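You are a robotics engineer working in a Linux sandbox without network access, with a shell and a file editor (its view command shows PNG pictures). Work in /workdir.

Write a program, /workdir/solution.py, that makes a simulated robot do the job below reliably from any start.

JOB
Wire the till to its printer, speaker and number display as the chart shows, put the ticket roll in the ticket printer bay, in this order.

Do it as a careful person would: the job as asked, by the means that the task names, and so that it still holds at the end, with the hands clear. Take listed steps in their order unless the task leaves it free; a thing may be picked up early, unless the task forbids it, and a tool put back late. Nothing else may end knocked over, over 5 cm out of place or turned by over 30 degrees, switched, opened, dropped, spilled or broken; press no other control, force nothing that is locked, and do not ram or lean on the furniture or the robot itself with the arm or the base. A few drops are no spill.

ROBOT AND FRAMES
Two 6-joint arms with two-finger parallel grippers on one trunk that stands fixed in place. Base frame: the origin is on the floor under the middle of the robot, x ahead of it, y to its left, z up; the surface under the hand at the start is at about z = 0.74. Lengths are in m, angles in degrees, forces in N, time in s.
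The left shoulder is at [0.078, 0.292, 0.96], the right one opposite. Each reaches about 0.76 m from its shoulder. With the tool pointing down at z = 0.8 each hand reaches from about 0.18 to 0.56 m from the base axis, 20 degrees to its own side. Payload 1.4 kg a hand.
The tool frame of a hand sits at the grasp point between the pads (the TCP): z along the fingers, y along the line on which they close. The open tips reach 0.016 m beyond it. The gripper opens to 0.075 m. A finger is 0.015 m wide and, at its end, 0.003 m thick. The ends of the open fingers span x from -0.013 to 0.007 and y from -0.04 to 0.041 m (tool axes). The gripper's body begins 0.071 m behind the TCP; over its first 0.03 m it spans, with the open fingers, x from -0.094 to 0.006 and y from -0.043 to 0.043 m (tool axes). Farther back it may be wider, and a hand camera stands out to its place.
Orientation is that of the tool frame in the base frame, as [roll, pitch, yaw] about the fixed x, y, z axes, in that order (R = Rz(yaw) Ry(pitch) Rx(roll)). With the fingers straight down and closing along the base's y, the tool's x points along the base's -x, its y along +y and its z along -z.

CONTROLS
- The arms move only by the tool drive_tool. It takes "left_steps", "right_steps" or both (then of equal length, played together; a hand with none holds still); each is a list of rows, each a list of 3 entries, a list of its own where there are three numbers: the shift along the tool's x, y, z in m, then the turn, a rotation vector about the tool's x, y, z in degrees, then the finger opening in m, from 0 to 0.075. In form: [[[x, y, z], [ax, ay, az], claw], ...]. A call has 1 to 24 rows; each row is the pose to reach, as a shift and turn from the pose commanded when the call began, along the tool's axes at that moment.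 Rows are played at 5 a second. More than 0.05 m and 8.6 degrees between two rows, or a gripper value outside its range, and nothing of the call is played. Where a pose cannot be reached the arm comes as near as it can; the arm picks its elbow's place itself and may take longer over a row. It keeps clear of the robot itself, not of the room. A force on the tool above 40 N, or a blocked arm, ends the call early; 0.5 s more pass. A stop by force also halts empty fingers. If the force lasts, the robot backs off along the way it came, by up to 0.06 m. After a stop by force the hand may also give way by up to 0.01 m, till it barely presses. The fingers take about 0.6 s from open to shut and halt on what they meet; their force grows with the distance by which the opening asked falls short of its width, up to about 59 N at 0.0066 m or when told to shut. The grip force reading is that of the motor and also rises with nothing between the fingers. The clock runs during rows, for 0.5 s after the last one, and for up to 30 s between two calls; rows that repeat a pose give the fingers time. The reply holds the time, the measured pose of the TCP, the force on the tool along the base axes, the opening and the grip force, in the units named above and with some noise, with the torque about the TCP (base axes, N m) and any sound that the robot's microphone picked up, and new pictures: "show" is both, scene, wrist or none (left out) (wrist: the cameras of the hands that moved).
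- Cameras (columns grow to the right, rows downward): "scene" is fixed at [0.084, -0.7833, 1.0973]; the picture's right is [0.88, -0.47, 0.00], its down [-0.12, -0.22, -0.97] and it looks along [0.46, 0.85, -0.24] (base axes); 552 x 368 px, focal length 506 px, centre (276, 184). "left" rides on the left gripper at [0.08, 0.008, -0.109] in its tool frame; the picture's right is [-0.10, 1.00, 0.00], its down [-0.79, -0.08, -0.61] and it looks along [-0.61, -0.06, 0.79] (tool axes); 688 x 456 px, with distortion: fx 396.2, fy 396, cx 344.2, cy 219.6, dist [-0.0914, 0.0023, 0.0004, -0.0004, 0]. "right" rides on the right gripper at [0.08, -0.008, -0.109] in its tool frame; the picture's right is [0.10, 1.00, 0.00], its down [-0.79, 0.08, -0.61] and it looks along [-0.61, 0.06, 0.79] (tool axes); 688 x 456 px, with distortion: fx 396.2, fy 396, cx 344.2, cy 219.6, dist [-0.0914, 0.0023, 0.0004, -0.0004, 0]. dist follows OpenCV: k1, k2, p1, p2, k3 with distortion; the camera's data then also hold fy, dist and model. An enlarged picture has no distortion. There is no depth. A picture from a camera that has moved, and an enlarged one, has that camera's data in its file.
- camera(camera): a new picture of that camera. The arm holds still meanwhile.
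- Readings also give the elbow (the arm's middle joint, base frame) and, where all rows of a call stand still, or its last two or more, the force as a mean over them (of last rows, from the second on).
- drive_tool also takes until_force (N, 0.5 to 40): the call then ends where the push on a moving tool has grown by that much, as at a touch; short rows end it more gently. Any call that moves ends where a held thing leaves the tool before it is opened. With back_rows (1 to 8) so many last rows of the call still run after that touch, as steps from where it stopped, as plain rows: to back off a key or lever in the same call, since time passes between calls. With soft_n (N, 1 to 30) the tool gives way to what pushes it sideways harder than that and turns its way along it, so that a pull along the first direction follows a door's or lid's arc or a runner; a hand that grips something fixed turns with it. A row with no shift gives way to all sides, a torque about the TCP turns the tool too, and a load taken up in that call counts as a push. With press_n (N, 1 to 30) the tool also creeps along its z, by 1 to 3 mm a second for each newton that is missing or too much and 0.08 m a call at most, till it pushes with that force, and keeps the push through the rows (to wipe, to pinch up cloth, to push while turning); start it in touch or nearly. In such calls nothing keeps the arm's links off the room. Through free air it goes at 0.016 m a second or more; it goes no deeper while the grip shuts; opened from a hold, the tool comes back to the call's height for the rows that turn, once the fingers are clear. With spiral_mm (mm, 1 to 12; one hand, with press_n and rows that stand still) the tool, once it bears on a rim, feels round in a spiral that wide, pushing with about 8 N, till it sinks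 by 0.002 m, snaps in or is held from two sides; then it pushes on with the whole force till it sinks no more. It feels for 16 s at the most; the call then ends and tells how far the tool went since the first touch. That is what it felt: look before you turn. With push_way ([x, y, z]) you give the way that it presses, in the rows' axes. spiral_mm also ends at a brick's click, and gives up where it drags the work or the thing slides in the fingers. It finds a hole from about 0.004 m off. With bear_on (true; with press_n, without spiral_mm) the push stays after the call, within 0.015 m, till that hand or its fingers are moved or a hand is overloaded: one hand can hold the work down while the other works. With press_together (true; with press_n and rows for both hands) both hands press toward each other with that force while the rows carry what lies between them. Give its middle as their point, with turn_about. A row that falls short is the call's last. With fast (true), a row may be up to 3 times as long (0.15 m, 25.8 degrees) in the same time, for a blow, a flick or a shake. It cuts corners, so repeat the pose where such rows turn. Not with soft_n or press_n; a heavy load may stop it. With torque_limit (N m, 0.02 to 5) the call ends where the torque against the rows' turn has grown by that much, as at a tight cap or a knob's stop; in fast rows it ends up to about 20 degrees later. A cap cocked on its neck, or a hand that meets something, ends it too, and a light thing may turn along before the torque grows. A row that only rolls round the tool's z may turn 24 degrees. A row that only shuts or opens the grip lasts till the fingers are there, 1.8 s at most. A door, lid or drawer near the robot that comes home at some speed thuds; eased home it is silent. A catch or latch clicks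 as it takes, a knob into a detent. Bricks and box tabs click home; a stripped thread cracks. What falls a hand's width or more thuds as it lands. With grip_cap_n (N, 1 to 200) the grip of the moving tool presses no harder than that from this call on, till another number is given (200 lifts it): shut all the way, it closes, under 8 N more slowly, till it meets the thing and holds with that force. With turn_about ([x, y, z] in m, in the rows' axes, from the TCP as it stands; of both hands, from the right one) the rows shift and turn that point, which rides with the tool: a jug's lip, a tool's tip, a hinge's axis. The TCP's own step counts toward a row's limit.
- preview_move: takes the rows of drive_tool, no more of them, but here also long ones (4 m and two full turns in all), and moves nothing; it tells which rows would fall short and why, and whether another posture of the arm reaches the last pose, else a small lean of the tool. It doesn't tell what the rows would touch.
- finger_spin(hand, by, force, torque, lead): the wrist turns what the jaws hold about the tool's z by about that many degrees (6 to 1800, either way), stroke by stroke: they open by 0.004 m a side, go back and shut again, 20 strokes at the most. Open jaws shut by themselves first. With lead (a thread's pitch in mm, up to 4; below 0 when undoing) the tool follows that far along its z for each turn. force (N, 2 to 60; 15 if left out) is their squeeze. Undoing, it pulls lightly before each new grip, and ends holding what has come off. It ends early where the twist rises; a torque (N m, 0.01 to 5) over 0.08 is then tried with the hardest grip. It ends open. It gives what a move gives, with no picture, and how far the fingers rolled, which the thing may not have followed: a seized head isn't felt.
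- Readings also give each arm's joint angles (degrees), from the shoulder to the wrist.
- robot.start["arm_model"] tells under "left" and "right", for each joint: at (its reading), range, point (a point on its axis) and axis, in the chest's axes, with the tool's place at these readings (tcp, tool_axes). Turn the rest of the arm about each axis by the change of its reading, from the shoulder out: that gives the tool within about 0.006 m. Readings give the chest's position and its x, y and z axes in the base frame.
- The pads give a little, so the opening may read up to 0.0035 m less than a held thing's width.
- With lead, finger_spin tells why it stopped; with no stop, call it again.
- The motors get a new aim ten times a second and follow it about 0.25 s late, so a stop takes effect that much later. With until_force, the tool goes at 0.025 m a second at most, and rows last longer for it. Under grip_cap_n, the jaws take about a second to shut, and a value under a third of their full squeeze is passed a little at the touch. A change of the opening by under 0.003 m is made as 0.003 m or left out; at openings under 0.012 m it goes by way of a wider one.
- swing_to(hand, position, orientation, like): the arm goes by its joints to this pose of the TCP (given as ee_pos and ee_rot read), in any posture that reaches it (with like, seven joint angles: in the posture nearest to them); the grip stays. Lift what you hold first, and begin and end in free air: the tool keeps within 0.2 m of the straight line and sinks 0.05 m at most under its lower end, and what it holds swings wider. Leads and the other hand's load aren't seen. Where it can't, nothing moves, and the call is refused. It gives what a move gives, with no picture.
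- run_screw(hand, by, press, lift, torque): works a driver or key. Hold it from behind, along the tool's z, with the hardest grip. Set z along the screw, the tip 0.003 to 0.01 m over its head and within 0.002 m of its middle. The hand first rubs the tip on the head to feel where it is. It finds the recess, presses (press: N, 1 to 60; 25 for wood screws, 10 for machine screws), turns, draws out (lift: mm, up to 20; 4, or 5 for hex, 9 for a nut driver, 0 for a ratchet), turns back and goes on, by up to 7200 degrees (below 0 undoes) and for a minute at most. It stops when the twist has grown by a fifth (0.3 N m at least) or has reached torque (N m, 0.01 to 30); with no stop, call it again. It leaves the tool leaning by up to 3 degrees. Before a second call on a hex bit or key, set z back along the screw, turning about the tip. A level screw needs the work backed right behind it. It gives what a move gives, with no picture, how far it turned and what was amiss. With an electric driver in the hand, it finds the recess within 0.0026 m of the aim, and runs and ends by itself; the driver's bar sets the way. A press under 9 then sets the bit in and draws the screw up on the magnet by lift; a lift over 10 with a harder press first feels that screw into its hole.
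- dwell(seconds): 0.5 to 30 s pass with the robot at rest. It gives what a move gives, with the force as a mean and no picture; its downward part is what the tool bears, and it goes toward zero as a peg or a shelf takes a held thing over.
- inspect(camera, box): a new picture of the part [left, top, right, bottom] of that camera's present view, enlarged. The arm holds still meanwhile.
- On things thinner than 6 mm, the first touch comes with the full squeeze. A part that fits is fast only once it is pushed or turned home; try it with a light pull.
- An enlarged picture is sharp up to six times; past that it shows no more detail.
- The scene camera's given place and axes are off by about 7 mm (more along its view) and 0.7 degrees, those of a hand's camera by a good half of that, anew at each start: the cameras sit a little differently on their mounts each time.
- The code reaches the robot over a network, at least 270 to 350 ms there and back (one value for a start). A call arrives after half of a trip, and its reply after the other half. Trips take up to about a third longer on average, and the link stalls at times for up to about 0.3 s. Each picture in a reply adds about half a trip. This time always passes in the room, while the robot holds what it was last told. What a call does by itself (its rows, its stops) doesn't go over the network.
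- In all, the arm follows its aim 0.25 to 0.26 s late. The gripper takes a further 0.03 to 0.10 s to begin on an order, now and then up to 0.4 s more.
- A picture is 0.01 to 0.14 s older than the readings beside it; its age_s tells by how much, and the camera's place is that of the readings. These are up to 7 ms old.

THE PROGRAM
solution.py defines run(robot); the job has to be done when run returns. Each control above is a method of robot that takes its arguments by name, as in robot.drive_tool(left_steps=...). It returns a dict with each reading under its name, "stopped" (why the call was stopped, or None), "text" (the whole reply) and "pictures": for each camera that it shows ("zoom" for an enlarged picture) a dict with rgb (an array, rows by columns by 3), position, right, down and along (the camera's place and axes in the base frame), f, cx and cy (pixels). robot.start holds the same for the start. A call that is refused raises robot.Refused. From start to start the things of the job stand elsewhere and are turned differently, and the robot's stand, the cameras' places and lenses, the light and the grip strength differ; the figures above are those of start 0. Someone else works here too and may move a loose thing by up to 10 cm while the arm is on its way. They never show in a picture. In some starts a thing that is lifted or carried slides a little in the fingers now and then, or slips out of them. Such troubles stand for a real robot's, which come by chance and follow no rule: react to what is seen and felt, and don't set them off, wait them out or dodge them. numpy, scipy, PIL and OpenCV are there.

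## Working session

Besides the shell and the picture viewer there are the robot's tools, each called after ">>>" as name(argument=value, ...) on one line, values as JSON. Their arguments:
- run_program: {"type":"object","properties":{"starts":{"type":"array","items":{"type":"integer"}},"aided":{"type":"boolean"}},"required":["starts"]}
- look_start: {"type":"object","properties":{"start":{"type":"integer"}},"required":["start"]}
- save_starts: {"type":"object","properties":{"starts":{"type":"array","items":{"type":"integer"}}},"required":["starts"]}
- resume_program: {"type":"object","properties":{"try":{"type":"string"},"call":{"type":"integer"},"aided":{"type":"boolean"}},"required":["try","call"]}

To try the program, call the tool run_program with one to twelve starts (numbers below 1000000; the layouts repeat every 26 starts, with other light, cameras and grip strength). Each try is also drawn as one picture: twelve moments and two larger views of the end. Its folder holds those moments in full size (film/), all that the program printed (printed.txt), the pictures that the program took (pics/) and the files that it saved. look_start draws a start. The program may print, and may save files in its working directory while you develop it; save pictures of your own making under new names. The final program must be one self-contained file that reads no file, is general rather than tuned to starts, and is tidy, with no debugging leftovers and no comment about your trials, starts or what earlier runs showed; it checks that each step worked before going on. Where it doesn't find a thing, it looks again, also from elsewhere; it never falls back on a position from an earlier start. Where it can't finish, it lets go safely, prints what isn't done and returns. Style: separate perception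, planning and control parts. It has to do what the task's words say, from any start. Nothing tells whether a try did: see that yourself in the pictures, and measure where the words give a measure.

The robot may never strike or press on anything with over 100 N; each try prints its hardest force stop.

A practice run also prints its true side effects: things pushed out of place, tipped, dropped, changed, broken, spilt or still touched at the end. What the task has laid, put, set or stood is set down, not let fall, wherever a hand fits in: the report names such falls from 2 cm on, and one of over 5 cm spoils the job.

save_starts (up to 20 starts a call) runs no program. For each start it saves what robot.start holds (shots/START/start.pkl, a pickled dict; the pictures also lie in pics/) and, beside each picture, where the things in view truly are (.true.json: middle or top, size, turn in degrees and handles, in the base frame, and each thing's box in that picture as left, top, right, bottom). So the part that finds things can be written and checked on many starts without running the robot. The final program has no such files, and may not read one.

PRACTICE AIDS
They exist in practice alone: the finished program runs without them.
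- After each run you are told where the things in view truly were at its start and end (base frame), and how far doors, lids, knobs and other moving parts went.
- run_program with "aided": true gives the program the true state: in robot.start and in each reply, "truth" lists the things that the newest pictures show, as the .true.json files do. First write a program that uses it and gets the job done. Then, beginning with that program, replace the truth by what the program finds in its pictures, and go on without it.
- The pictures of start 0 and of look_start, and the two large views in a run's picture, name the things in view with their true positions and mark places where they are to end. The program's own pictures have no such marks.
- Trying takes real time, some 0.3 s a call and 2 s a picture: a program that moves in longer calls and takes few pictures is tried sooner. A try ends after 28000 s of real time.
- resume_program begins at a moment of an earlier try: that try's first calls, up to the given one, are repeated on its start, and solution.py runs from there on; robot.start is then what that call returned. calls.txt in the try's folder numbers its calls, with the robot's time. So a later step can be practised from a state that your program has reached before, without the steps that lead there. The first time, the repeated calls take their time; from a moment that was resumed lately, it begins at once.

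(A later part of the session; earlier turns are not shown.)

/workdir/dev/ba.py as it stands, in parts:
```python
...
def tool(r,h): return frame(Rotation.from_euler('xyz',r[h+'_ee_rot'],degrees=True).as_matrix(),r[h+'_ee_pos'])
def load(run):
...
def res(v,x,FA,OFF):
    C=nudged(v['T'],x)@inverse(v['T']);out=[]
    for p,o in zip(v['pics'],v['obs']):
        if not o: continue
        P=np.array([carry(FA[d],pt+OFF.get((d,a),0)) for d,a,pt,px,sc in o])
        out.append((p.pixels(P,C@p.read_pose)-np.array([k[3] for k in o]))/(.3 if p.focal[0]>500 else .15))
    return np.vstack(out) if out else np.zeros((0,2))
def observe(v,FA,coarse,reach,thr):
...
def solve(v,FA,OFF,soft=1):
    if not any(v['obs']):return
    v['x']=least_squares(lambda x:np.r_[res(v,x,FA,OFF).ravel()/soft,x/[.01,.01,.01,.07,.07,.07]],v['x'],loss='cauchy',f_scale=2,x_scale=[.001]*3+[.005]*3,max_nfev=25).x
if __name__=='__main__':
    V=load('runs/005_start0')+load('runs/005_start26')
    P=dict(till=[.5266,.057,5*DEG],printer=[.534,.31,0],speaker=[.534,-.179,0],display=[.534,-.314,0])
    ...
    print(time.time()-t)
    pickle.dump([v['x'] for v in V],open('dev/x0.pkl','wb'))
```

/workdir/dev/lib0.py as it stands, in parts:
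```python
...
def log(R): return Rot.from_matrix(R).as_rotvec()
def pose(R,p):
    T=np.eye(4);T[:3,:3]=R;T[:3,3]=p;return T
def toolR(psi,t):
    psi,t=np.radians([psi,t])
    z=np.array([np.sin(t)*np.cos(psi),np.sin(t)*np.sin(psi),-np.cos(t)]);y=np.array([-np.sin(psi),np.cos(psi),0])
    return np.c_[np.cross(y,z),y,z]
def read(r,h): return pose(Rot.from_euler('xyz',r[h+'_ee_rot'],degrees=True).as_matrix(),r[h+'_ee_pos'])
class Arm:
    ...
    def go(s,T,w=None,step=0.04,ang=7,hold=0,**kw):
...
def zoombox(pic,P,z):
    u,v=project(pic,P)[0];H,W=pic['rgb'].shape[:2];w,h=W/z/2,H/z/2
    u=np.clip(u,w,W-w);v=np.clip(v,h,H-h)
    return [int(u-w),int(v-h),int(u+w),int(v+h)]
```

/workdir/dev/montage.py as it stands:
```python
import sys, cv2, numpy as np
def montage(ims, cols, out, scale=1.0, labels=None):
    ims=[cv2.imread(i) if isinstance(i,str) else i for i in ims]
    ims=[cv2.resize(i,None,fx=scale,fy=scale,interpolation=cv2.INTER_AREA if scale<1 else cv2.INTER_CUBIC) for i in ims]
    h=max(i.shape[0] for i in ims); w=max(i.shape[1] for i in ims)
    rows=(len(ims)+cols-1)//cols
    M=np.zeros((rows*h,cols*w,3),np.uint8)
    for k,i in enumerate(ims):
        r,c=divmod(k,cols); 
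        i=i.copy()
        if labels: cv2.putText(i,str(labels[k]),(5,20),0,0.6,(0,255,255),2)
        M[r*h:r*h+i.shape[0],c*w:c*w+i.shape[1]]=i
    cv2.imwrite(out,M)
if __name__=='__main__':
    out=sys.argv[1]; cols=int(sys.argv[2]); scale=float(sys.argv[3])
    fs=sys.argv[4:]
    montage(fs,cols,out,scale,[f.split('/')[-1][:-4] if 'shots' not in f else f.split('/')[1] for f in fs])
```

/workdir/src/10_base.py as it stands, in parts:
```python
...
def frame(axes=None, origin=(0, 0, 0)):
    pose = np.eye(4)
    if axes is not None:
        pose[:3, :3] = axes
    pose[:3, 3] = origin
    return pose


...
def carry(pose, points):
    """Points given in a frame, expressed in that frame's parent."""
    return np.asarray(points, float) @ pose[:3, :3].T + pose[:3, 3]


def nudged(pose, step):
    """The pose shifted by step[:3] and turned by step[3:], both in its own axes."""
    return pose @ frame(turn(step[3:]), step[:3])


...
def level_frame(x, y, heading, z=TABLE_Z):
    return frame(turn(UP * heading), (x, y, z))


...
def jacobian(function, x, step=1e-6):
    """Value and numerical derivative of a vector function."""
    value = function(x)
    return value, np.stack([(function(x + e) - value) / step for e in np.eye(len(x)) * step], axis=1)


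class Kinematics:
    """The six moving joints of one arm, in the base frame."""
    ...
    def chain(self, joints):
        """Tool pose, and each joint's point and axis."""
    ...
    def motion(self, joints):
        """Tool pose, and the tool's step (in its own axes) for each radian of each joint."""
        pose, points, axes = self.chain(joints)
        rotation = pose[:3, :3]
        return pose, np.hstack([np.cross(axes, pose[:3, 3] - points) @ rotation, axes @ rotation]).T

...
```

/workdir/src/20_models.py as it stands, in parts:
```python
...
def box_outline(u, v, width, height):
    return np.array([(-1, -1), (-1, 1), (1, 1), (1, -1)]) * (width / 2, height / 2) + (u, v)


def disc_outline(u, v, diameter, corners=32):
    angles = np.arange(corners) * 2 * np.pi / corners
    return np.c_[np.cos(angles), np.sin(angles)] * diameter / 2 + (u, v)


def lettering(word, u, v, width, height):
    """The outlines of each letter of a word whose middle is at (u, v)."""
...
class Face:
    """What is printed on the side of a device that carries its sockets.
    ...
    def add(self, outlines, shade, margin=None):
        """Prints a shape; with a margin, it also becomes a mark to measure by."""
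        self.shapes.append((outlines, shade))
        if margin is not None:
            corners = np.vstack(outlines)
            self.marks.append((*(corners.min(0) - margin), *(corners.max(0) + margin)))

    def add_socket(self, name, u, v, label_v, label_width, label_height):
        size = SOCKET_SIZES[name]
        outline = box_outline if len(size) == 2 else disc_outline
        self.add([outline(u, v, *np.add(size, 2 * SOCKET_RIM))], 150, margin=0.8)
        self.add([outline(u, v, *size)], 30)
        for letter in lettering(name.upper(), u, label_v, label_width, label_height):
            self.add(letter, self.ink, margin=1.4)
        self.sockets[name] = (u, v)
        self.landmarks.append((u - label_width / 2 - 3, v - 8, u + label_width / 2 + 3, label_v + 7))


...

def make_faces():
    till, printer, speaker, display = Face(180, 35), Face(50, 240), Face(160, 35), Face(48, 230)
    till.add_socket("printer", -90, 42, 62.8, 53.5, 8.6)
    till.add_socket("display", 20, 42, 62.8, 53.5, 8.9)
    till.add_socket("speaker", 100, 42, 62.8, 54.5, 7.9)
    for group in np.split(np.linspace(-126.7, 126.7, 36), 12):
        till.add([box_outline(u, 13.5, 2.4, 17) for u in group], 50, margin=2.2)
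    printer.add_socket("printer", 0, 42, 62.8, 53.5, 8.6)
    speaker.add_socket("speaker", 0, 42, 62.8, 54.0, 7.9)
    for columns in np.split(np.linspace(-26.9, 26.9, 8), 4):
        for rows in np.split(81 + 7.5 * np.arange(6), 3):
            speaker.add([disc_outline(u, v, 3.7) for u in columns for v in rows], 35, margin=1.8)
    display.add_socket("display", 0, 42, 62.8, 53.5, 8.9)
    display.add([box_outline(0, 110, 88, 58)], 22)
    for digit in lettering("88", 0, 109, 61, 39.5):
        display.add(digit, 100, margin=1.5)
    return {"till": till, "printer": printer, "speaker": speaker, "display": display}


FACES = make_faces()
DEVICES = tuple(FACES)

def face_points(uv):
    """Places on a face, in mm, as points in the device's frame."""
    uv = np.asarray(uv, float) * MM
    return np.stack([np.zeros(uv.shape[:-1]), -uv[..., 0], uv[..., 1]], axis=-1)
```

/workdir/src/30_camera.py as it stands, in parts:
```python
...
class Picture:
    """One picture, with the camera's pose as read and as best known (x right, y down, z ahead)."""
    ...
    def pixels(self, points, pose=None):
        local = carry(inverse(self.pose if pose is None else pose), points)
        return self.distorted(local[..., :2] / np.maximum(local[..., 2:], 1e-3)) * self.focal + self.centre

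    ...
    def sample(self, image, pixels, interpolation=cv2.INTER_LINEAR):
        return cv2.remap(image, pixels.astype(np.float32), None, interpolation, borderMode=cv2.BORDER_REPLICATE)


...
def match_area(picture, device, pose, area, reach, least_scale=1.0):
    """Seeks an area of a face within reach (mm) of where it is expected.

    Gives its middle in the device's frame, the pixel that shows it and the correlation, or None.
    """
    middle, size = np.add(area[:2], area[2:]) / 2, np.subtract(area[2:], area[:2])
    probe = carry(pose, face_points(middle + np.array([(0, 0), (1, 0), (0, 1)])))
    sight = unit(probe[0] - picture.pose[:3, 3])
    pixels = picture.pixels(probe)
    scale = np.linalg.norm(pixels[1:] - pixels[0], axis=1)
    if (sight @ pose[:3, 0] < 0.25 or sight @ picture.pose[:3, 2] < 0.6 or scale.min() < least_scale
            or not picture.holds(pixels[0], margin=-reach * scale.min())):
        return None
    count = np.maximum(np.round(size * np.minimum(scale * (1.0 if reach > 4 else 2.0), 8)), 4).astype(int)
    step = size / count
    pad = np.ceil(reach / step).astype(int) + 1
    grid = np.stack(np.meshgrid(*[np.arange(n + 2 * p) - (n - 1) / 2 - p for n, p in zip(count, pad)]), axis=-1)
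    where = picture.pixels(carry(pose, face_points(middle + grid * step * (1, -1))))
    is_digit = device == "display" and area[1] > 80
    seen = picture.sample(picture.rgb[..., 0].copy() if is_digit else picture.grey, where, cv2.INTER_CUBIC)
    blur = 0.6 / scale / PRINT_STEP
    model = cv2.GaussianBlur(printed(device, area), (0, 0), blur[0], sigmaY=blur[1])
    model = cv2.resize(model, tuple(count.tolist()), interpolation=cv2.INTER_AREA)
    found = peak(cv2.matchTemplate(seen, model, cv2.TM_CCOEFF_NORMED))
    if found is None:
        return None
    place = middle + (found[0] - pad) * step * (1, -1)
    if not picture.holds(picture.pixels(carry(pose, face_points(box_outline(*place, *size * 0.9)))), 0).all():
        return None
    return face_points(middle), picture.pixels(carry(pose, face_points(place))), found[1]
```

```bash
cd /workdir; cat > dev/ba2.py <<'E'
exec(open('dev/ba.py').read().split("if __name__")[0])
V=load('runs/005_start0')+load('runs/005_start26')
for v,x in zip(V,pickle.load(open('dev/x0.pkl','rb'))): v['x']=x
try: P,OFF=pickle.load(open('dev/P.pkl','rb'));OFF={}
except: P=dict(till=[.5266,.057,5*DEG],printer=[.534,.31,0],speaker=[.534,-.179,0],display=[.534,-.314,0]);OFF={}
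P0=dict(till=[.5266,.057,5*DEG],printer=[.534,.31,0],speaker=[.534,-.179,0],display=[.534,-.314,0])
for rnd in range(2):
    FA={d:level_frame(*P[d]) for d in P}
    for v in V: observe(v,FA,False,3 if rnd==0 else 2,.8)
    keys=sorted({(o[0],o[1]) for v in V for oo in v['obs'] for o in oo})
    g=np.r_[np.array([P[d] for d in DEVICES]).ravel(),np.array([OFF.get(k,np.zeros(3)) for k in keys]).ravel(),0,0,0,0]
    g0=np.r_[np.array([P0[d] for d in DEVICES]).ravel(),np.zeros(3*len(keys)+4)]
    sg=np.r_[[.0005,.003,.005],[.02,.002,.05],[.02,.02,.05]*2,np.concatenate([[.0001,.001,.0001 if k[0]=='till' and k[1][3]<30 else .002] for k in keys]),1,1,1,1]
    def unpack(g): return {d:level_frame(*g[3*i:3*i+3]) for i,d in enumerate(DEVICES)},dict(zip(keys,g[12:-4].reshape(-1,3)))
    def vres(v,x,g,FO):
        r=res(v,x,*FO);n0=len(v['obs'][0]);r[:n0]+=g[-4:-2]/.15;r[n0:]+=g[-2:]/.3;return r.ravel()
    for it in range(8):
        H=np.diag(1/sg**2);b=(g-g0)/sg**2;FO=unpack(g);S=[];R=[]
        for v in V:
            if not any(v['obs']):continue
            r,Jx=jacobian(lambda x:vres(v,x,g,FO),v['x']);R.append(r)
            Jg=np.zeros((len(r),len(g)))
            for k in list(range(12))+[-4,-3,-2,-1]:
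                e=np.zeros(len(g));e[k]=1e-6;Jg[:,k]=(vres(v,v['x'],g+e,unpack(g+e))-r)/1e-6
            idx=np.repeat([keys.index((o[0],o[1])) for oo in v['obs'] for o in oo],2)
            for k in range(3):
                e=np.zeros(len(g));e[12+k:-4:3]=1e-6;Jg[np.arange(len(r)),12+idx*3+k]=(vres(v,v['x'],g+e,unpack(g+e))-r)/1e-6
            w=1/(1+np.repeat((r.reshape(-1,2)**2).sum(1),2)/(4 if it<4 else 1))
            sx=np.array([.01,.01,.01,.07,.07,.07])
            A=Jx.T@(Jx*w[:,None])+np.diag(1/sx**2);B=Jx.T@(Jg*w[:,None]);c=Jx.T@(w*r)+v['x']/sx**2
            Ai=np.linalg.inv(A);H+=Jg.T@(Jg*w[:,None])-B.T@Ai@B;b=b+Jg.T@(w*r)-B.T@Ai@c;S.append((v,Ai,B,c))
        d=-np.linalg.solve(H,b);g=g+d
        for v,Ai,B,c in S:v['x']=v['x']-Ai@(c+B@d)
    print('median res',np.median(abs(np.concatenate(R))),np.round(g[:12],4),'shift',g[-4:])
    OFF=unpack(g)[1];P={d:g[3*i:3*i+3] for i,d in enumerate(DEVICES)}
for d in DEVICES:
    print(d,' '.join(f"({(k[1][0]+k[1][2])/2:.0f},{(k[1][1]+k[1][3])/2:.0f}):{-o[1]/MM:.2f},{o[2]/MM:.2f}"+(f",n{o[0]/MM:.2f}" if abs(o[0])>1e-4 else '') for k,o in sorted(OFF.items(),key=lambda k:(round((k[0][1][1]+k[0][1][3])/10),k[0][1][0])) if k[0]==d))
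pickle.dump([v['x'] for v in V],open('dev/x0.pkl','wb'));pickle.dump((P,OFF),open('dev/P.pkl','wb'))
pickle.dump([{k:v[k] for k in('arm','q','T','x','run')}|dict(n=[len(o) for o in v['obs']]) for v in V],open('dev/poses.pkl','wb'))
E
time OMP_NUM_THREADS=1 python3 dev/ba2.py
```

```text
median res 0.17835179055800138 [ 0.5264  0.0552  0.0885  0.5368  0.3097 -0.0059  0.5339 -0.1801 -0.0051
  0.5332 -0.3152 -0.0055] shift [-0.02109208  0.09359841 -0.00069684 -0.00108559]
median res 0.1732220011155724 [ 0.5263  0.0553  0.0889  0.5367  0.3096 -0.0058  0.534  -0.1801 -0.0053
  0.5332 -0.3153 -0.0059] shift [ 0.00739119  0.04771337  0.05547805 -0.08923401]
till (-119,14):0.19,0.03 (-98,14):0.25,0.03 (-76,14):0.27,-0.00 (-54,14):0.27,-0.00 (-33,14):0.28,-0.00 (-11,14):0.28,-0.02 (11,14):0.35,-0.02 (33,14):0.41,-0.03 (54,14):0.38,-0.01 (76,14):0.51,-0.01 (98,14):0.43,0.01 (119,14):0.47,-0.04 (-90,42):-0.10,1.01,n-0.32 (20,42):-0.09,0.94,n-0.30 (100,42):-0.09,0.90,n-0.33 (-113,63):0.12,0.80 (-105,63):0.02,0.82 (-99,63):0.03,0.83 (-92,63):-0.10,0.76 (-84,63):-0.11,0.77 (-76,63):-0.22,0.79 (-67,63):-0.29,0.80 (-3,63):-0.12,0.77 (3,63):-0.07,0.77 (9,63):-0.07,0.75 (18,63):-0.16,0.70 (27,63):-0.05,0.82 (35,63):-0.03,0.74 (43,63):-0.14,0.87 (76,63):-0.30,0.77 (84,63):-0.33,0.68 (92,63):-0.26,0.73 (99,63):-0.37,0.66 (108,63):-0.42,0.72 (116,63):-0.46,0.72 (124,63):-0.40,0.64
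printer (0,42):-0.19,1.06,n-0.23 (-23,63):-0.08,1.04 (-15,63):-0.04,0.99 (-9,63):0.00,0.99 (-2,63):0.04,0.97 (6,63):0.08,1.01 (14,63):0.11,0.93 (23,63):0.17,0.96
speaker (0,42):0.01,0.83,n-0.30 (-24,63):-0.12,0.69 (-16,63):-0.14,0.63 (-8,63):-0.07,0.67 (-1,63):-0.02,0.62 (8,63):-0.05,0.66 (15,63):-0.04,0.66 (23,63):0.13,0.61 (-23,85):-0.04,0.83 (-8,85):-0.00,0.83 (8,85):0.04,0.82 (23,85):0.08,0.82 (-23,100):-0.05,0.78 (-8,100):0.01,0.78 (8,100):0.05,0.78 (23,100):0.09,0.77 (-23,115):-0.03,0.75 (-8,115):0.01,0.75 (8,115):0.05,0.74 (23,115):0.10,0.73
display (0,42):-0.12,0.82,n-0.24 (-23,63):0.08,0.64 (-17,63):0.15,0.64 (-11,63):0.13,0.62 (-2,63):0.01,0.59 (7,63):0.13,0.70 (15,63):0.14,0.63 (23,63):0.03,0.77 (-16,109):-0.42,1.46 (16,109):-0.13,1.46
real	0m28.282s
user	0m26.746s
sys	0m1.404s
```

```bash
cd /workdir; python3 - <<'E'
import re
s=open('src/20_models.py').read()
a=s.index('def make_faces');b=s.index('FACES = make_faces')
s=s[:a]+'''def make_faces():
    till, printer, speaker, display = Face(180, 35), Face(50, 240), Face(160, 35), Face(48, 230)
    till.add_socket("printer", -90, label=(0.0, 53.0, 8.6))
    till.add_socket("display", 20, label=(0.0, 53.5, 8.9))
    till.add_socket("speaker", 100, label=(-0.25, 54.35, 7.9))
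    for vents in np.split(np.linspace(-126.4, 127.3, 36), 12):
        till.add([box_outline(u, 12.55, 2.4, 17) for u in vents], 50, margin=2.2)
    printer.add_socket("printer", 0, label=(0.2, 53.8, 8.6))
    speaker.add_socket("speaker", 0, label=(-0.05, 54.25, 7.9))
    for columns in np.split(np.linspace(-27, 27, 8), 4):
        for rows in np.split(81 + 7.48 * np.arange(6), 3):
            speaker.add([disc_outline(u, v, 3.7) for u in columns for v in rows], 35, margin=1.8)
    display.add_socket("display", 0, label=(0.2, 53.5, 8.9))
    display.add([box_outline(0, 110, 88, 58)], 22)
    for digit in lettering("88", -0.15, 109.65, 61.6, 39.5):
        display.add(digit, 100, margin=1.5)
    return {"till": till, "printer": printer, "speaker": speaker, "display": display}


'''+s[b:]
a=s.index('    def add_socket');b=s.index('def make_faces')
s=s[:a]+'''    def add_socket(self, name, u, label):
        """Prints a socket and its label, given as (offset, width, height)."""
        size, (offset, width, height) = SOCKET_SIZES[name], label
        outline = box_outline if len(size) == 2 else disc_outline
        self.add([outline(u, SOCKET_V, *np.add(size, 2 * SOCKET_RIM))], 150, margin=0.8)
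        self.add([outline(u, SOCKET_V, *size)], 30)
        self.sockets[name] = self.marks[-1]
        for letter in lettering(name.upper(), u + offset, LABEL_V, width, height):
            self.add(letter, self.ink, margin=1.4)
        self.landmarks.append((u - width / 2 - 3, SOCKET_V - 8, u + width / 2 + 3, LABEL_V + 7))


SOCKET_SIZES = {"printer": (12.6, 9.2), "speaker": (4.4,), "display": (6.4,)}
SOCKET_RIM, SOCKET_PROUD, SOCKET_V, LABEL_V = 0.8, 0.3, 42.0, 62.7


'''+s[b:]
s=s.replace('''def face_points(uv):
    """Places on a face, in mm, as points in the device's frame."""
    uv = np.asarray(uv, float) * MM
    return np.stack([np.zeros(uv.shape[:-1]), -uv[..., 0], uv[..., 1]], axis=-1)''','''def face_points(uv, proud=0.0):
    """Places on a face, in mm, as points in the device's frame."""
    uv = np.asarray(uv, float)
    return np.stack([np.full(uv.shape[:-1], -proud), -uv[..., 0], uv[..., 1]], axis=-1) * MM''')
open('src/20_models.py','w').write(s)
s=open('src/30_camera.py').read()
s=s.replace('''    probe = carry(pose, face_points(middle +''','''    proud = SOCKET_PROUD if area in FACES[device].sockets.values() else 0.0
    probe = carry(pose, face_points(middle +''').replace("face_points(middle + grid * step * (1, -1))","face_points(middle + grid * step * (1, -1), proud)").replace("return face_points(middle), picture.pixels(carry(pose, face_points(place))), found[1]","return face_points(middle, proud), picture.pixels(carry(pose, face_points(place, proud))), found[1]")
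open('src/30_camera.py','w').write(s)
E
sed -i 's/\[.0005,.003,.005\],\[.02,.002,.05\],\[.02,.02,.05\]\*2/[.02,.02,.05],[.0001,.0001,.05],[.0001,.02,.05],[.02,.02,.05]/; s/\[.0001,.001,.0001 if k\[0\]==.till. and k\[1\]\[3\]<30 else .002\]/[.00003,.00005,.00005]/' dev/ba2.py
OMP_NUM_THREADS=1 python3 dev/ba2.py | cut -c1-400
cat > dev/kinfit.py <<'E'
exec(open('dev/ba.py').read().split("if __name__")[0])
V=pickle.load(open('dev/poses.pkl','rb'))
np.set_printoptions(suppress=True,linewidth=200,precision=2)
U=np.array([MM]*3+[DEG]*3)
for run in sorted({v['run'] for v in V}):
  st=pickle.load(open(run+'/log.pkl','rb'))[0]
  for h in HANDS:
    K=Kinematics(st,h);W=[v for v in V if v['run']==run and v['arm']==h and sum(v['n'])>=16]
    A=[];y=[]
    for v in W:
        T,J=K.motion(v['q']);A.append(np.hstack([J,np.eye(6)]));y.append(v['x'])
    fk=np.array([gap(K.chain(v['q'])[0],v['T']) for v in W])/U
    w=np.tile(1/np.array([.0005]*3+[.003]*3),len(W));A=np.vstack(A);y=np.concatenate(y)
    sg=np.array([.03]*6+[.004]*3+[.007]*3)
    p=np.linalg.solve((A*w[:,None]).T@(A*w[:,None])+np.diag(1/sg**2),(A*w[:,None]).T@(w*y))
    r=(y-A@p).reshape(-1,6)/U
    print(run,h,len(W),'fk',abs(fk).max(0),'\n  joint',p[:6]/DEG,'mount',p[6:]/U,'\n  raw mean',y.reshape(-1,6).mean(0)/U,'sd',y.reshape(-1,6).std(0)/U,'res',r.std(0))
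    if h=='left' and '26' in run:
        for v,rr in zip(W,r): print('    ',np.round(v['q']/DEG),v['x']/U,rr,np.linalg.solve(K.motion(v['q'])[1],rr*U)/DEG)
E
python3 dev/kinfit.py
```

```text
median res 0.1790930872263901 [ 5.250e-01  5.540e-02  9.460e-02  5.340e-01  3.100e-01 -6.000e-04
  5.340e-01 -1.800e-01  5.000e-04  5.340e-01 -3.151e-01  1.300e-03] shift [-0.00346903  0.11158425  0.03270461  0.03830981]
median res 0.17206665092327283 [ 5.25e-01  5.55e-02  9.46e-02  5.34e-01  3.10e-01 -5.00e-04  5.34e-01
 -1.80e-01  4.00e-04  5.34e-01 -3.15e-01  1.10e-03] shift [0.01087908 0.13775113 0.061962   0.08430841]
till (-119,13):-0.04,0.01 (-97,13):-0.00,0.02 (-76,13):0.00,0.01 (-54,13):-0.02,0.01 (-32,13):-0.03,0.02 (-10,13):-0.05,0.01 (11,13):-0.01,0.02 (33,13):0.02,0.02 (55,13):-0.02,0.04 (77,13):0.07,0.05 (98,13):-0.02,0.07 (120,13):0.00,0.03 (-90,42):-0.01,0.06 (20,42):0.02,0.05 (100,42):0.03,0.04 (-113,63):0.03,-0.04 (-104,63):-0.01,-0.01 (-98,63):0.03,-0.01 (-92,63):-0.02,-0.04 (-84,63):0.04,-0.06 (-
printer (0,42):-0.02,-0.00 (-23,63):-0.02,0.03 (-14,63):0.02,0.01 (-8,63):-0.02,0.01 (-2,63):0.03,-0.01 (6,63):0.01,0.03 (14,63):-0.03,-0.03 (23,63):0.03,0.01
speaker (0,42):0.02,0.03 (-24,63):0.01,-0.00 (-16,63):-0.03,-0.07 (-8,63):0.02,-0.02 (-1,63):-0.00,-0.07 (8,63):0.00,-0.02 (16,63):-0.07,-0.03 (23,63):0.05,-0.06 (-23,85):0.02,0.03 (-8,85):0.00,0.02 (8,85):-0.01,0.03 (23,85):-0.02,0.03 (-23,100):0.01,0.01 (-8,100):0.01,0.02 (8,100):-0.01,0.02 (23,100):-0.02,0.02 (-23,115):0.02,0.02 (-8,115):0.01,0.03 (8,115):-0.00,0.02 (23,115):-0.01,0.01
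display (0,42):-0.00,0.04 (-23,63):-0.01,-0.02 (-16,63):0.05,-0.02 (-10,63):0.03,-0.03 (-1,63):-0.06,-0.06 (7,63):0.04,0.03 (15,63):0.05,-0.02 (23,63):-0.04,0.07 (-16,109):-0.02,0.02 (16,109):-0.04,0.03
runs/005_start0 left 16 fk [0.51 0.37 0.34 0.09 0.11 0.1 ] 
  joint [-0.77  0.79 -0.39  2.51 -0.48  0.42] mount [-5.6  -2.23  4.18  0.49 -0.97 -0.01] 
  raw mean [ 4.28  4.1   6.65 -0.25  1.6  -0.43] sd [2.41 4.08 1.64 0.79 0.49 0.83] res [0.7  1.79 0.62 0.25 0.13 0.16]
runs/005_start0 right 15 fk [0.57 0.69 0.37 0.11 0.07 0.09] 
  joint [-0.16  1.06 -0.99  3.59  0.93  0.18] mount [-3.45 -2.91 -0.17  0.22 -0.76  0.03] 
  raw mean [ 7.45 -9.46  1.89  2.05  2.07 -0.41] sd [2.81 4.27 1.06 0.86 0.94 0.99] res [0.92 1.79 0.95 0.24 0.13 0.14]
runs/005_start26 left 16 fk [0.47 0.52 0.33 0.1  0.1  0.08] 
  joint [-0.72  0.8  -0.39  2.57 -0.4   0.03] mount [-3.29 -0.75  4.41 -0.13 -0.8   0.  ] 
  raw mean [ 6.94  5.86  6.81 -0.94  1.82  0.01] sd [2.37 4.22 1.59 0.82 0.5  0.83] res [0.77 1.77 0.69 0.23 0.11 0.15]
     [ -2.  13. 144. -25.  89.  -1.] [ 9.44  0.69  5.34 -0.13  2.27 -0.78] [ 0.14 -1.88  0.42  0.07  0.09 -0.21] [ 0.31  0.12 -0.1   0.07  0.16  0.42]
     [-14.  20. 134. -13.  66. -26.] [ 8.43 -3.44  6.26  0.61  1.2  -1.73] [-0.41 -1.    2.32 -0.33 -0.26  0.03] [ 0.42  0.31  0.29 -1.16  0.45  0.49]
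     [ 10.  19. 135. -15. 112.  24.] [ 7.83  4.23  6.03 -0.92  2.    0.29] [ 0.81 -2.91 -0.68  0.46  0.1  -0.28] [ 0.28 -0.01 -0.01 -0.   -0.28  0.48]
     [ -2.  16. 115.  23.  89.  -1.] [ 6.99  0.72  5.14 -0.01  2.1  -0.73] [-1.   -1.86 -0.46 -0.05 -0.07 -0.02] [ 0.33 -0.01 -0.18  0.12  0.18  0.32]
     [ -2.  23. 127.  -5.  89.  -1.] [ 7.91  1.38  5.42 -0.06  2.21 -0.78] [-1.22 -1.45 -0.04  0.02  0.04 -0.11] [ 0.23  0.04 -0.33  0.32  0.11  0.3 ]
     [ 30.  21. 132. -16. 112.  21.] [ 8.34  7.57  6.65 -1.07  2.01  0.75] [ 0.88  0.52 -0.23  0.22  0.08  0.15] [-0.11 -0.09  0.28 -0.22 -0.31 -0.23]
     [ 19.  21. 133. -20.  88.  -2.] [ 9.88  5.31  4.96 -0.38  2.25 -0.48] [ 0.24  2.45 -0.2  -0.25  0.09  0.16] [-0.28 -0.02 -0.03  0.13  0.05 -0.36]
     [ 37.  32. 111.   9. 127.  50.] [ 3.33  9.14  8.99 -1.85  0.98  1.14] [ 0.06 -0.81 -0.03  0.33 -0.06 -0.14] [ 0.01 -0.08  0.24 -0.52 -0.16 -0.07]
     [ 26.  24. 103.  29. 101.  24.] [ 5.22  7.58  6.34 -1.39  1.92 -0.  ] [-0.53  0.33 -0.69 -0.12 -0.12  0.11] [ 0.03 -0.1  -0.04  0.08  0.17 -0.09]
     [ 26.  30. 114.   4. 104.  22.] [ 5.89  8.93  6.58 -1.32  1.98  0.08] [-1.12  1.38 -0.52 -0.05 -0.04 -0.05] [-0.21 -0.17 -0.    0.11 -0.05 -0.14]
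     [ 42.  30. 116.  -5. 120.  31.] [ 7.31  9.78  8.28 -1.55  1.64  1.2 ] [1.09 1.09 0.13 0.1  0.01 0.23] [-0.07 -0.08  0.43 -0.42 -0.14 -0.32]
     [ 32.  27. 123. -15.  97.   7.] [10.54  9.24  6.15 -0.99  2.41  0.04] [ 1.2   4.02  0.03 -0.37  0.22  0.2 ] [-0.42 -0.03  0.16  0.09  0.04 -0.47]
     [ 46.  43.  89.  27. 131.  60.] [ 2.09  9.81 10.97 -2.15  0.54  1.33] [ 0.5  -0.92  0.62  0.24 -0.12 -0.09] [ 0.03  0.05  0.19 -0.58 -0.   -0.11]
     [ 37.  35.  88.  37. 105.  34.] [ 4.23  9.71  8.01 -1.94  1.76  0.21] [-0.16  0.74 -0.06 -0.23 -0.06  0.12] [ 0.01  0.01 -0.04  0.12  0.22 -0.09]
     [ 37.  38.  99.  14. 110.  32.] [ 4.81 10.88  8.16 -1.81  1.72  0.48] [-0.88  1.55 -0.08 -0.11 -0.06  0.07] [-0.16 -0.12  0.09 -0.01  0.05 -0.22]
     [-1. 20. 99. 29. 89. -1.] [ 8.78  2.17  5.74 -0.03  2.19 -0.83] [ 0.36 -1.28 -0.46  0.03  0.01 -0.17] [ 0.15 -0.12  0.12  0.02  0.06  0.29]
runs/005_start26 right 15 fk [1.11 0.51 0.43 0.14 0.1  0.08] 
  joint [-0.19  1.19 -1.19  3.69  0.94 -0.23] mount [-9.12  6.04 12.21 -0.26 -0.88 -0.06] 
  raw mean [ 1.31 -0.82 14.71  1.58  1.96 -0.89] sd [2.81 4.07 0.9  0.94 0.91 0.99] res [0.97 1.91 0.73 0.18 0.1  0.14]
```

```bash
cd /workdir
cat dev/lib0.py > solution.py; cat >> solution.py <<'E'
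def run(robot):
    L=Arm(robot,'left');R=Arm(robot,'right')
    log_=[robot.start]
    def rec(r,tag=None,A=None): r['tag']=tag;r['cmd']=None if A is None else A.cmd.copy();log_.append(r); return r
    for w in (0.075,0.012):
        r=rec(R.go(pose(toolR(-31.5,0),[0.35,-0.35,0.97]),w=w,show='both',hold=4),'finger')
        rec(robot.inspect(camera='scene',box=zoombox(r['pictures']['scene'],[0.35,-0.35,1.06],1.3)),'side')
    r=rec(R.go(pose(toolR(58.5,0),[0.35,-0.35,0.97]),w=0.03,show='both',hold=4),'finger')
    r=rec(R.go(pose(toolR(0,-10),[0.35,-0.42,0.9]),w=0.012,show='wrist',hold=4),'finger')
    rec(robot.inspect(camera='right',box=[258,130,430,244]),'tips')
    r=rec(R.go(R.cmd,w=0.075,show='wrist',hold=4),'finger')
    rec(robot.inspect(camera='right',box=[200,120,500,320]),'tips')
    for A,P,h in ((L,[0.43,0.139,0.746],-12),(R,[0.416,-0.01,0.746],-25),(L,[0.448,0.067,0.746],4)):
        for psi,t,dz in [(0,10,0.05),(0,38,0.035),(35,30,0.05),(-30,30,0.05)]:
            if A is R: psi+=15
            r=rec(A.go(pose(toolR(h+psi,t),np.add(P,[0,0,dz])),show='wrist',hold=2),'plug')
            b=np.add(P,[0,0,0.008])
            rec(robot.inspect(camera=A.h,box=zoombox(r['pictures'][A.h],b,3)),'plug')
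        A.go(pose(toolR(0,20),[0.36,0.3 if A is L else -0.3,0.92]))
    T=pose(toolR(5,40),[0.47,0.13,0.79])
    rec(L.go(T,show='wrist',hold=3),'step',L)
    for ax in (1,2,0):
        for d in [1]*6+[-1]*10+[1]*4:
            T=T.copy();T[ax,3]+=d*0.001
            rec(L.go(T,show='wrist',hold=1),'step',L)
    pickle.dump(log_,open('log.pkl','wb'))
E
```

```text
(no output)
```

>>> run_program(starts=[0], aided=true)

```text
start 0: the program ran to its end; ended at 155 s after 97 calls; force stops 0; side effects: none; picture: runs/006_start0/film.png
truly, at the start (base frame, m): blue lead middle [0.355, 0.242, 0.743]; blue plug middle [0.43, 0.139, 0.746], turned -102.0 degrees; blue plug middle [0.465, 0.305, 0.746], turned -102.0 degrees; green lead middle [0.318, -0.036, 0.744]; green plug middle [0.416, -0.01, 0.746], turned -115.0 degrees; green plug middle [0.361, -0.127, 0.746], turned -114.0 degrees; red lead middle [0.335, -0.114, 0.743]; red plug middle [0.448, 0.067, 0.746], turned -86.0 degrees; red plug middle [0.48, -0.275, 0.746], turned -87.0 degrees; ticket roll middle [0.442, 0.464, 0.773], turned -27.0 degrees; roll holder middle [0.442, 0.464, 0.745], turned -27.0 degrees
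truly, at the end (base frame, m): blue lead middle [0.355, 0.242, 0.743]; blue plug middle [0.43, 0.139, 0.746], turned -102.0 degrees; blue plug middle [0.465, 0.305, 0.746], turned -102.0 degrees; green lead middle [0.318, -0.036, 0.744]; green plug middle [0.416, -0.01, 0.746], turned -115.0 degrees; green plug middle [0.361, -0.127, 0.746], turned -114.0 degrees; red lead middle [0.335, -0.114, 0.743]; red plug middle [0.448, 0.067, 0.746], turned -86.0 degrees; red plug middle [0.48, -0.275, 0.746], turned -87.0 degrees; ticket roll middle [0.442, 0.464, 0.773], turned -27.0 degrees; ticket printer bay top [0.584, 0.31, 0.82], turned -90.0 degrees; cream till middle [0.686, 0.071, 0.808], turned -85.0 degrees; roll holder middle [0.442, 0.464, 0.745], turned -27.0 degrees
```

```bash
cd /workdir; cat > dev/steps.py <<'E'
exec(open('dev/ba.py').read().split("if __name__")[0])
import sys;sys.path.insert(0,'dev')
from montage import montage
log=pickle.load(open('runs/006_start0/log.pkl','rb'))
ims=[r['pictures']['zoom']['rgb'][...,::-1] for r in log[1:] if r['tag'] in('side','tips')]+[log[5]['pictures']['scene']['rgb'][...,::-1],log[6]['pictures']['right']['rgb'][...,::-1]]
montage(ims,3,'dev/m0.png',0.85)
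P=pickle.load(open('dev/P.pkl','rb'))[0];FA={d:level_frame(*P[d]) for d in P}
K=Kinematics(log[0],'left');x=np.array([3,9,9,-.6,1.6,0])*([MM]*3+[DEG]*3);first=None
np.set_printoptions(suppress=True,linewidth=200,precision=1)
for r in log[1:]:
    if r['tag']!='step':continue
    v=dict(pics=[Picture(r['pictures']['left'])],T=tool(r,'left'),x=x)
    if first is None: observe(v,FA,True,25,.55);solve(v,FA,{},20)
    for k in range(2): observe(v,FA,False,3,.8);solve(v,FA,{},2)
    x=v['x'];T=nudged(v['T'],x);first=first or (r['cmd'],v['T'],T)
    f=lambda a:' '.join(f'{k:5.1f}' for k in a)
    print(f((r['cmd']-first[0])[:3,3]/MM),'| read',f((v['T']-first[0])[:3,3]/MM),'| true-read',f(((T-v['T'])-(first[2]-first[1]))[:3,3]/MM),'| F',f(r['left_force']))
E
OMP_NUM_THREADS=1 python3 dev/steps.py
```

```text
  0.0   0.0   0.0 | read  -1.0  -1.2  -1.5 | true-read   0.0   0.0   0.0 | F  -1.8   0.8   0.4
 -0.0   1.0  -0.0 | read   0.2  -0.4  -1.0 | true-read  -0.2  -0.4   0.2 | F  -4.5   2.0   0.7
  0.0   2.0   0.0 | read  -0.7   1.0  -1.7 | true-read   0.1  -0.4  -0.3 | F   1.2  -0.9  -1.3
  0.0   3.0  -0.0 | read  -0.7   1.8  -1.6 | true-read  -0.4  -0.3  -0.4 | F   0.9  -1.0  -0.3
  0.0   4.0   0.0 | read  -0.8   3.1  -1.3 | true-read  -0.3  -0.4  -0.4 | F   1.9  -1.4  -1.4
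  0.0   5.0   0.0 | read  -0.1   5.0  -1.1 | true-read  -0.2  -0.5  -0.1 | F   1.8  -0.7  -0.9
  0.0   6.0  -0.0 | read  -0.3   6.1  -0.9 | true-read  -0.3  -0.4  -0.5 | F   1.3  -1.5  -1.0
  0.0   5.0   0.0 | read  -0.5   5.4  -0.8 | true-read   0.1   0.4  -0.5 | F  -0.1  -0.8  -0.7
  0.0   4.0   0.0 | read  -0.4   5.4  -0.7 | true-read   0.0   0.4  -0.4 | F  -0.4  -0.4  -0.5
  0.0   3.0   0.0 | read   0.1   3.2  -0.2 | true-read   0.4   1.7  -0.2 | F  -1.2   1.0  -0.1
  0.0   2.0   0.0 | read   1.1   1.8   0.5 | true-read   0.8   1.5  -0.2 | F  -1.6   0.5   0.0
 -0.0   1.0  -0.0 | read   0.3   0.9   0.4 | true-read   0.7   1.9  -0.2 | F  -0.1   0.9   0.5
  0.0  -0.0   0.0 | read   0.2  -0.3   0.1 | true-read   0.7   1.9  -0.2 | F  -1.0   1.1   0.2
  0.0  -1.0   0.0 | read  -0.2  -1.5   0.5 | true-read   0.6   1.8  -0.2 | F  -2.2   1.6   0.5
  0.0  -2.0  -0.0 | read  -0.6  -3.2   0.3 | true-read   0.6   1.9  -0.3 | F  -0.6   1.0   0.3
  0.0  -3.0   0.0 | read  -0.5  -3.7   0.0 | true-read   0.7   1.9  -0.3 | F  -1.6   1.2  -0.6
 -0.0  -4.0  -0.0 | read  -0.6  -5.1   0.6 | true-read   0.9   1.9  -0.1 | F  -0.7   2.0   0.7
 -0.0  -3.0  -0.0 | read   0.1  -3.6  -0.2 | true-read   0.5   0.3   0.1 | F  -1.6   1.7   1.1
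  0.0  -2.0   0.0 | read  -0.4  -2.3  -0.6 | true-read  -0.1  -0.2  -0.2 | F   1.3  -0.9  -1.0
  0.0  -1.0   0.0 | read  -0.3  -1.9  -0.3 | true-read  -0.1  -0.3  -0.3 | F   1.1  -1.0  -0.4
  0.0  -0.0   0.0 | read  -1.3  -0.4  -0.9 | true-read  -0.3  -0.4  -0.3 | F   2.5  -1.2  -2.0
  0.0  -0.0   1.0 | read  -1.0  -0.9  -0.1 | true-read  -0.2   0.0  -0.4 | F   0.7   0.6  -1.6
  0.0  -0.0   2.0 | read  -0.3  -0.3   1.5 | true-read  -0.1  -0.3  -0.4 | F   2.1  -0.9  -1.3
  0.0  -0.0   3.0 | read  -0.5  -0.4   1.5 | true-read  -0.1  -0.1  -0.5 | F  -0.2   0.1  -1.9
  0.0  -0.0   4.0 | read  -0.8  -0.7   2.4 | true-read  -0.1  -0.1  -0.4 | F   0.0  -0.9  -1.3
  0.0  -0.0   5.0 | read  -0.4   0.2   3.6 | true-read  -0.3  -0.2  -0.4 | F   0.7  -0.1  -2.8
  0.0  -0.0   6.0 | read  -0.2  -0.0   4.3 | true-read  -0.1  -0.0  -0.5 | F   0.3   0.4  -1.6
  0.0  -0.0   5.0 | read  -0.1  -0.0   4.4 | true-read  -0.2  -0.0  -0.5 | F   0.0   0.4  -1.8
  0.0  -0.0   4.0 | read   0.2  -0.3   3.9 | true-read  -0.2  -0.2   0.1 | F  -0.8   1.0   1.1
  0.0  -0.0   3.0 | read   0.1  -0.2   3.2 | true-read  -0.2  -0.1   0.2 | F  -0.7   0.5   0.8
  0.0  -0.0   2.0 | read  -0.3  -0.0   2.5 | true-read   0.3   0.1  -0.1 | F   0.3  -0.8   1.9
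  0.0  -0.0   1.0 | read  -0.6   0.2   2.0 | true-read   0.3  -0.2   0.3 | F   0.1  -0.5   1.5
  0.0  -0.0   0.0 | read  -0.6  -0.1   0.5 | true-read   0.1   0.2  -0.2 | F  -0.9   0.2   2.0
 -0.0  -0.0  -1.0 | read  -0.6  -0.1  -0.4 | true-read   0.2   0.2   0.2 | F  -2.1  -0.4   1.5
  0.0  -0.0  -2.0 | read  -0.5  -0.3  -1.4 | true-read   0.2   0.1   0.0 | F  -1.9   0.8   0.8
 -0.0  -0.0  -3.0 | read  -0.3  -0.2  -2.4 | true-read   0.2   0.2  -0.0 | F  -0.1   0.0   0.5
  0.0  -0.0  -4.0 | read  -0.4  -0.5  -3.7 | true-read   0.2   0.2   0.0 | F  -0.1   0.4   1.0
 -0.0  -0.0  -3.0 | read  -0.3  -0.5  -3.4 | true-read   0.1   0.3  -0.3 | F   0.7  -0.1  -0.3
  0.0  -0.0  -2.0 | read  -0.3  -0.2  -3.3 | true-read   0.2   0.3  -0.5 | F  -0.7   0.4  -0.9
  0.0  -0.0  -1.0 | read  -0.3  -0.3  -1.9 | true-read   0.0   0.3  -0.6 | F   0.2  -0.4  -2.5
  0.0  -0.0   0.0 | read   0.2  -0.7  -1.1 | true-read   0.2   0.4  -0.5 | F   2.6  -1.6  -2.2
  1.0  -0.0   0.0 | read   1.2  -1.1  -0.2 | true-read   0.1   0.2  -0.2 | F  -1.1   0.5  -1.9
  2.0  -0.0   0.0 | read   1.5  -0.1   0.0 | true-read  -0.3  -0.3  -0.6 | F  -0.3   0.9  -1.9
  3.0  -0.0   0.0 | read   2.9  -0.7   0.9 | true-read  -0.1  -0.4  -0.1 | F  -1.6   0.7   0.5
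  4.0  -0.0   0.0 | read   4.9  -0.8   1.6 | true-read  -0.1  -0.5   0.1 | F  -2.2   1.0   0.4
  5.0  -0.0   0.0 | read   6.1  -0.1   1.7 | true-read  -0.3  -0.4   0.1 | F  -2.9   0.6   0.5
  6.0  -0.0   0.0 | read   6.6  -0.0   1.9 | true-read  -0.1  -0.6  -0.2 | F  -1.9   0.1   0.7
  5.0  -0.0   0.0 | read   6.5  -0.7   1.6 | true-read   0.3   0.1  -0.2 | F   0.3   0.2   0.5
  4.0  -0.0   0.0 | read   4.0   0.2   0.1 | true-read   0.0   0.4  -0.2 | F   2.3  -1.0  -0.9
  3.0  -0.0   0.0 | read   2.3   0.2  -0.6 | true-read   0.4   1.3  -0.5 | F   2.5  -0.4  -1.3
  2.0  -0.0   0.0 | read   1.1   0.6  -1.0 | true-read   0.6   1.3  -0.3 | F   1.8  -0.4  -1.8
  1.0  -0.0   0.0 | read   0.1   0.2  -0.8 | true-read   0.5   1.9  -0.4 | F   2.2  -0.4  -0.5
  0.0  -0.0   0.0 | read  -1.1   0.2  -1.4 | true-read   0.4   1.7  -0.4 | F   2.0  -1.5  -0.5
 -1.0  -0.0  -0.0 | read  -1.1   0.2  -1.5 | true-read   0.5   1.6  -0.3 | F   1.2  -2.0  -0.6
 -2.0  -0.0   0.0 | read  -2.2  -0.0  -1.5 | true-read   0.8   1.9  -0.3 | F   3.9  -1.0  -1.0
 -3.0  -0.0   0.0 | read  -3.9  -0.4  -1.4 | true-read   0.7   1.9  -0.4 | F   2.4  -0.6  -0.7
 -4.0  -0.0   0.0 | read  -4.5  -0.2  -1.6 | true-read   0.8   1.7  -0.0 | F   2.1  -1.2  -1.6
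 -3.0  -0.0   0.0 | read  -4.3   0.4  -1.4 | true-read   0.5   1.0  -0.0 | F  -0.1  -0.1  -0.6
 -2.0  -0.0   0.0 | read  -1.7  -0.2  -0.1 | true-read   0.3   0.5  -0.2 | F  -1.9   0.7   1.6
 -1.0  -0.0   0.0 | read  -0.7  -1.0   0.5 | true-read   0.4   0.9   0.0 | F  -1.9   1.9   0.2
  0.0  -0.0   0.0 | read   0.2   0.3   0.0 | true-read   0.0  -0.6  -0.0 | F  -2.4   0.5   0.3
```

View /workdir/dev/m0.png

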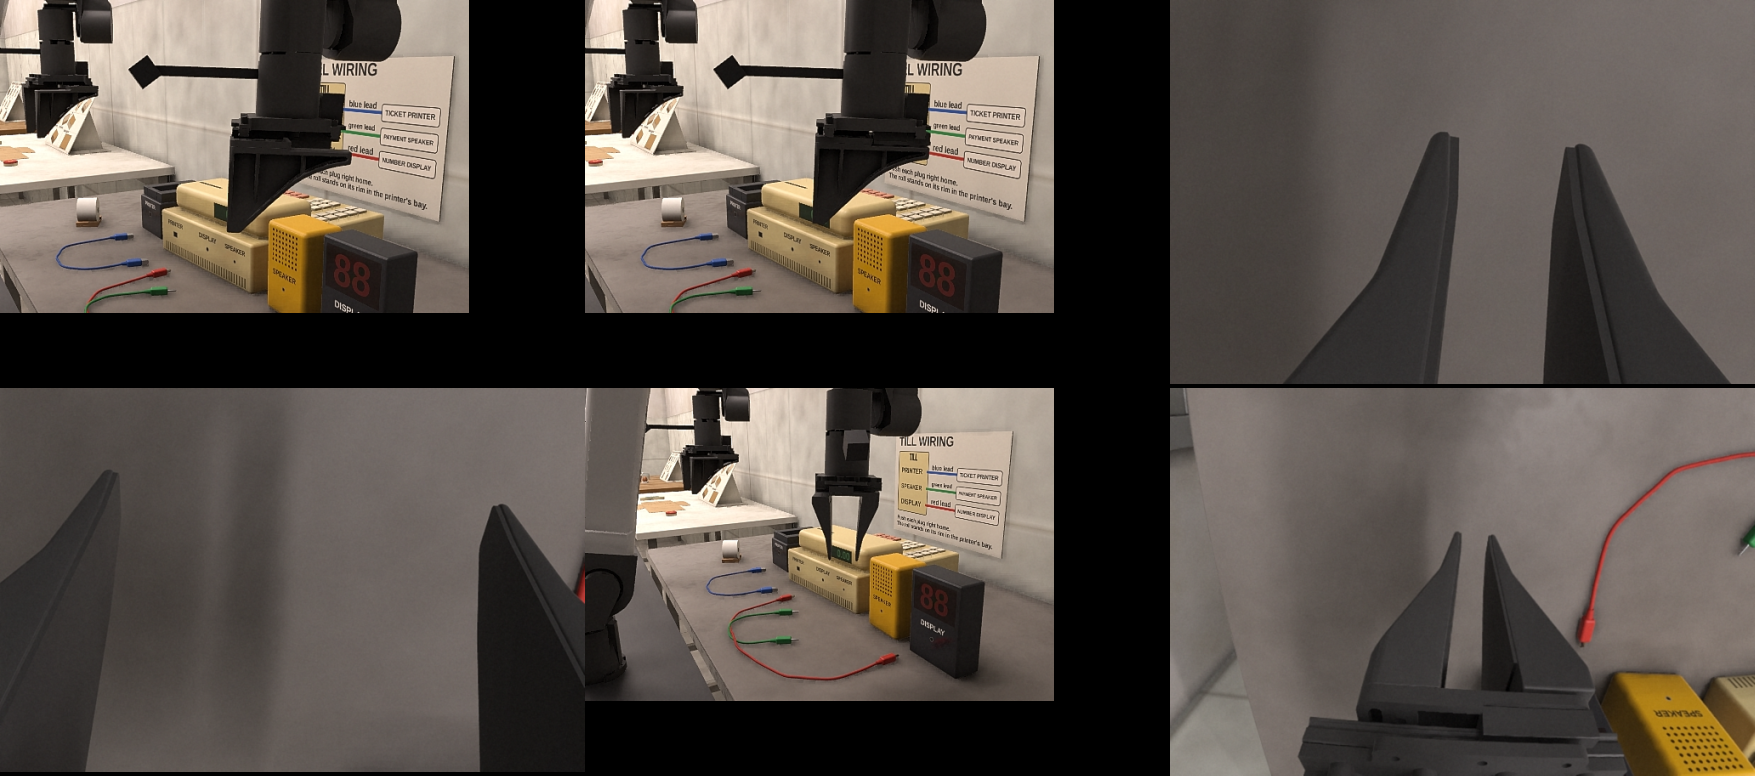

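```bash
cd /workdir
cat > dev/fing.py <<'E'
exec(open('dev/ba.py').read().split("if __name__")[0])
import sys;sys.path.insert(0,'dev')
from montage import montage
log=pickle.load(open('runs/006_start0/log.pkl','rb'))
P=pickle.load(open('dev/P.pkl','rb'))[0];FA={d:level_frame(*P[d]) for d in P}
p=Picture(log[4]['pictures']['zoom']);T=tool(log[4],'right')
K=Kinematics(log[0],'right');q=np.radians(log[4]['right_joint angles'])[K.moving]
T=K.chain(q+np.radians([-.16,1.06,-1,3.6,.93,.18]))[0]
xs=np.arange(.11,-.13,-.0003);zs=np.arange(-.17,.03,.0003)
X,Z=np.meshgrid(xs,zs);im=p.sample(p.rgb,p.pixels(carry(T,np.stack([X,X*0-.007,Z],-1))),cv2.INTER_CUBIC)
im=(np.clip(im/255,0,1)**.5*255).astype(np.uint8)[...,::-1].copy()
for x in range(-12,11):
    for z in range(-16,3):cv2.circle(im,(int((.11-x/100)/.0003),int((z/100+.17)/.0003)),1,(0,0,255) if x and z else (0,255,0),-1)
ims=[im]
Z=[r for r in log[1:] if r['tag']=='plug' and 'zoom' in r['pictures']]
montage([z['pictures']['zoom']['rgb'][::-1,::-1,::-1] for z in Z],4,'dev/m1.png',.65)
cv2.imwrite('dev/m0.png',im)
E
python3 dev/fing.py
```

```text
Traceback (most recent call last):
  File "/workdir/dev/fing.py", line 6, in <module>
    p=Picture(log[4]['pictures']['zoom']);T=tool(log[4],'right')
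                                            ~~~~^^^^^^^^^^^^^^^^
  File "<string>", line 3, in tool
KeyError: 'right_ee_rot'
```

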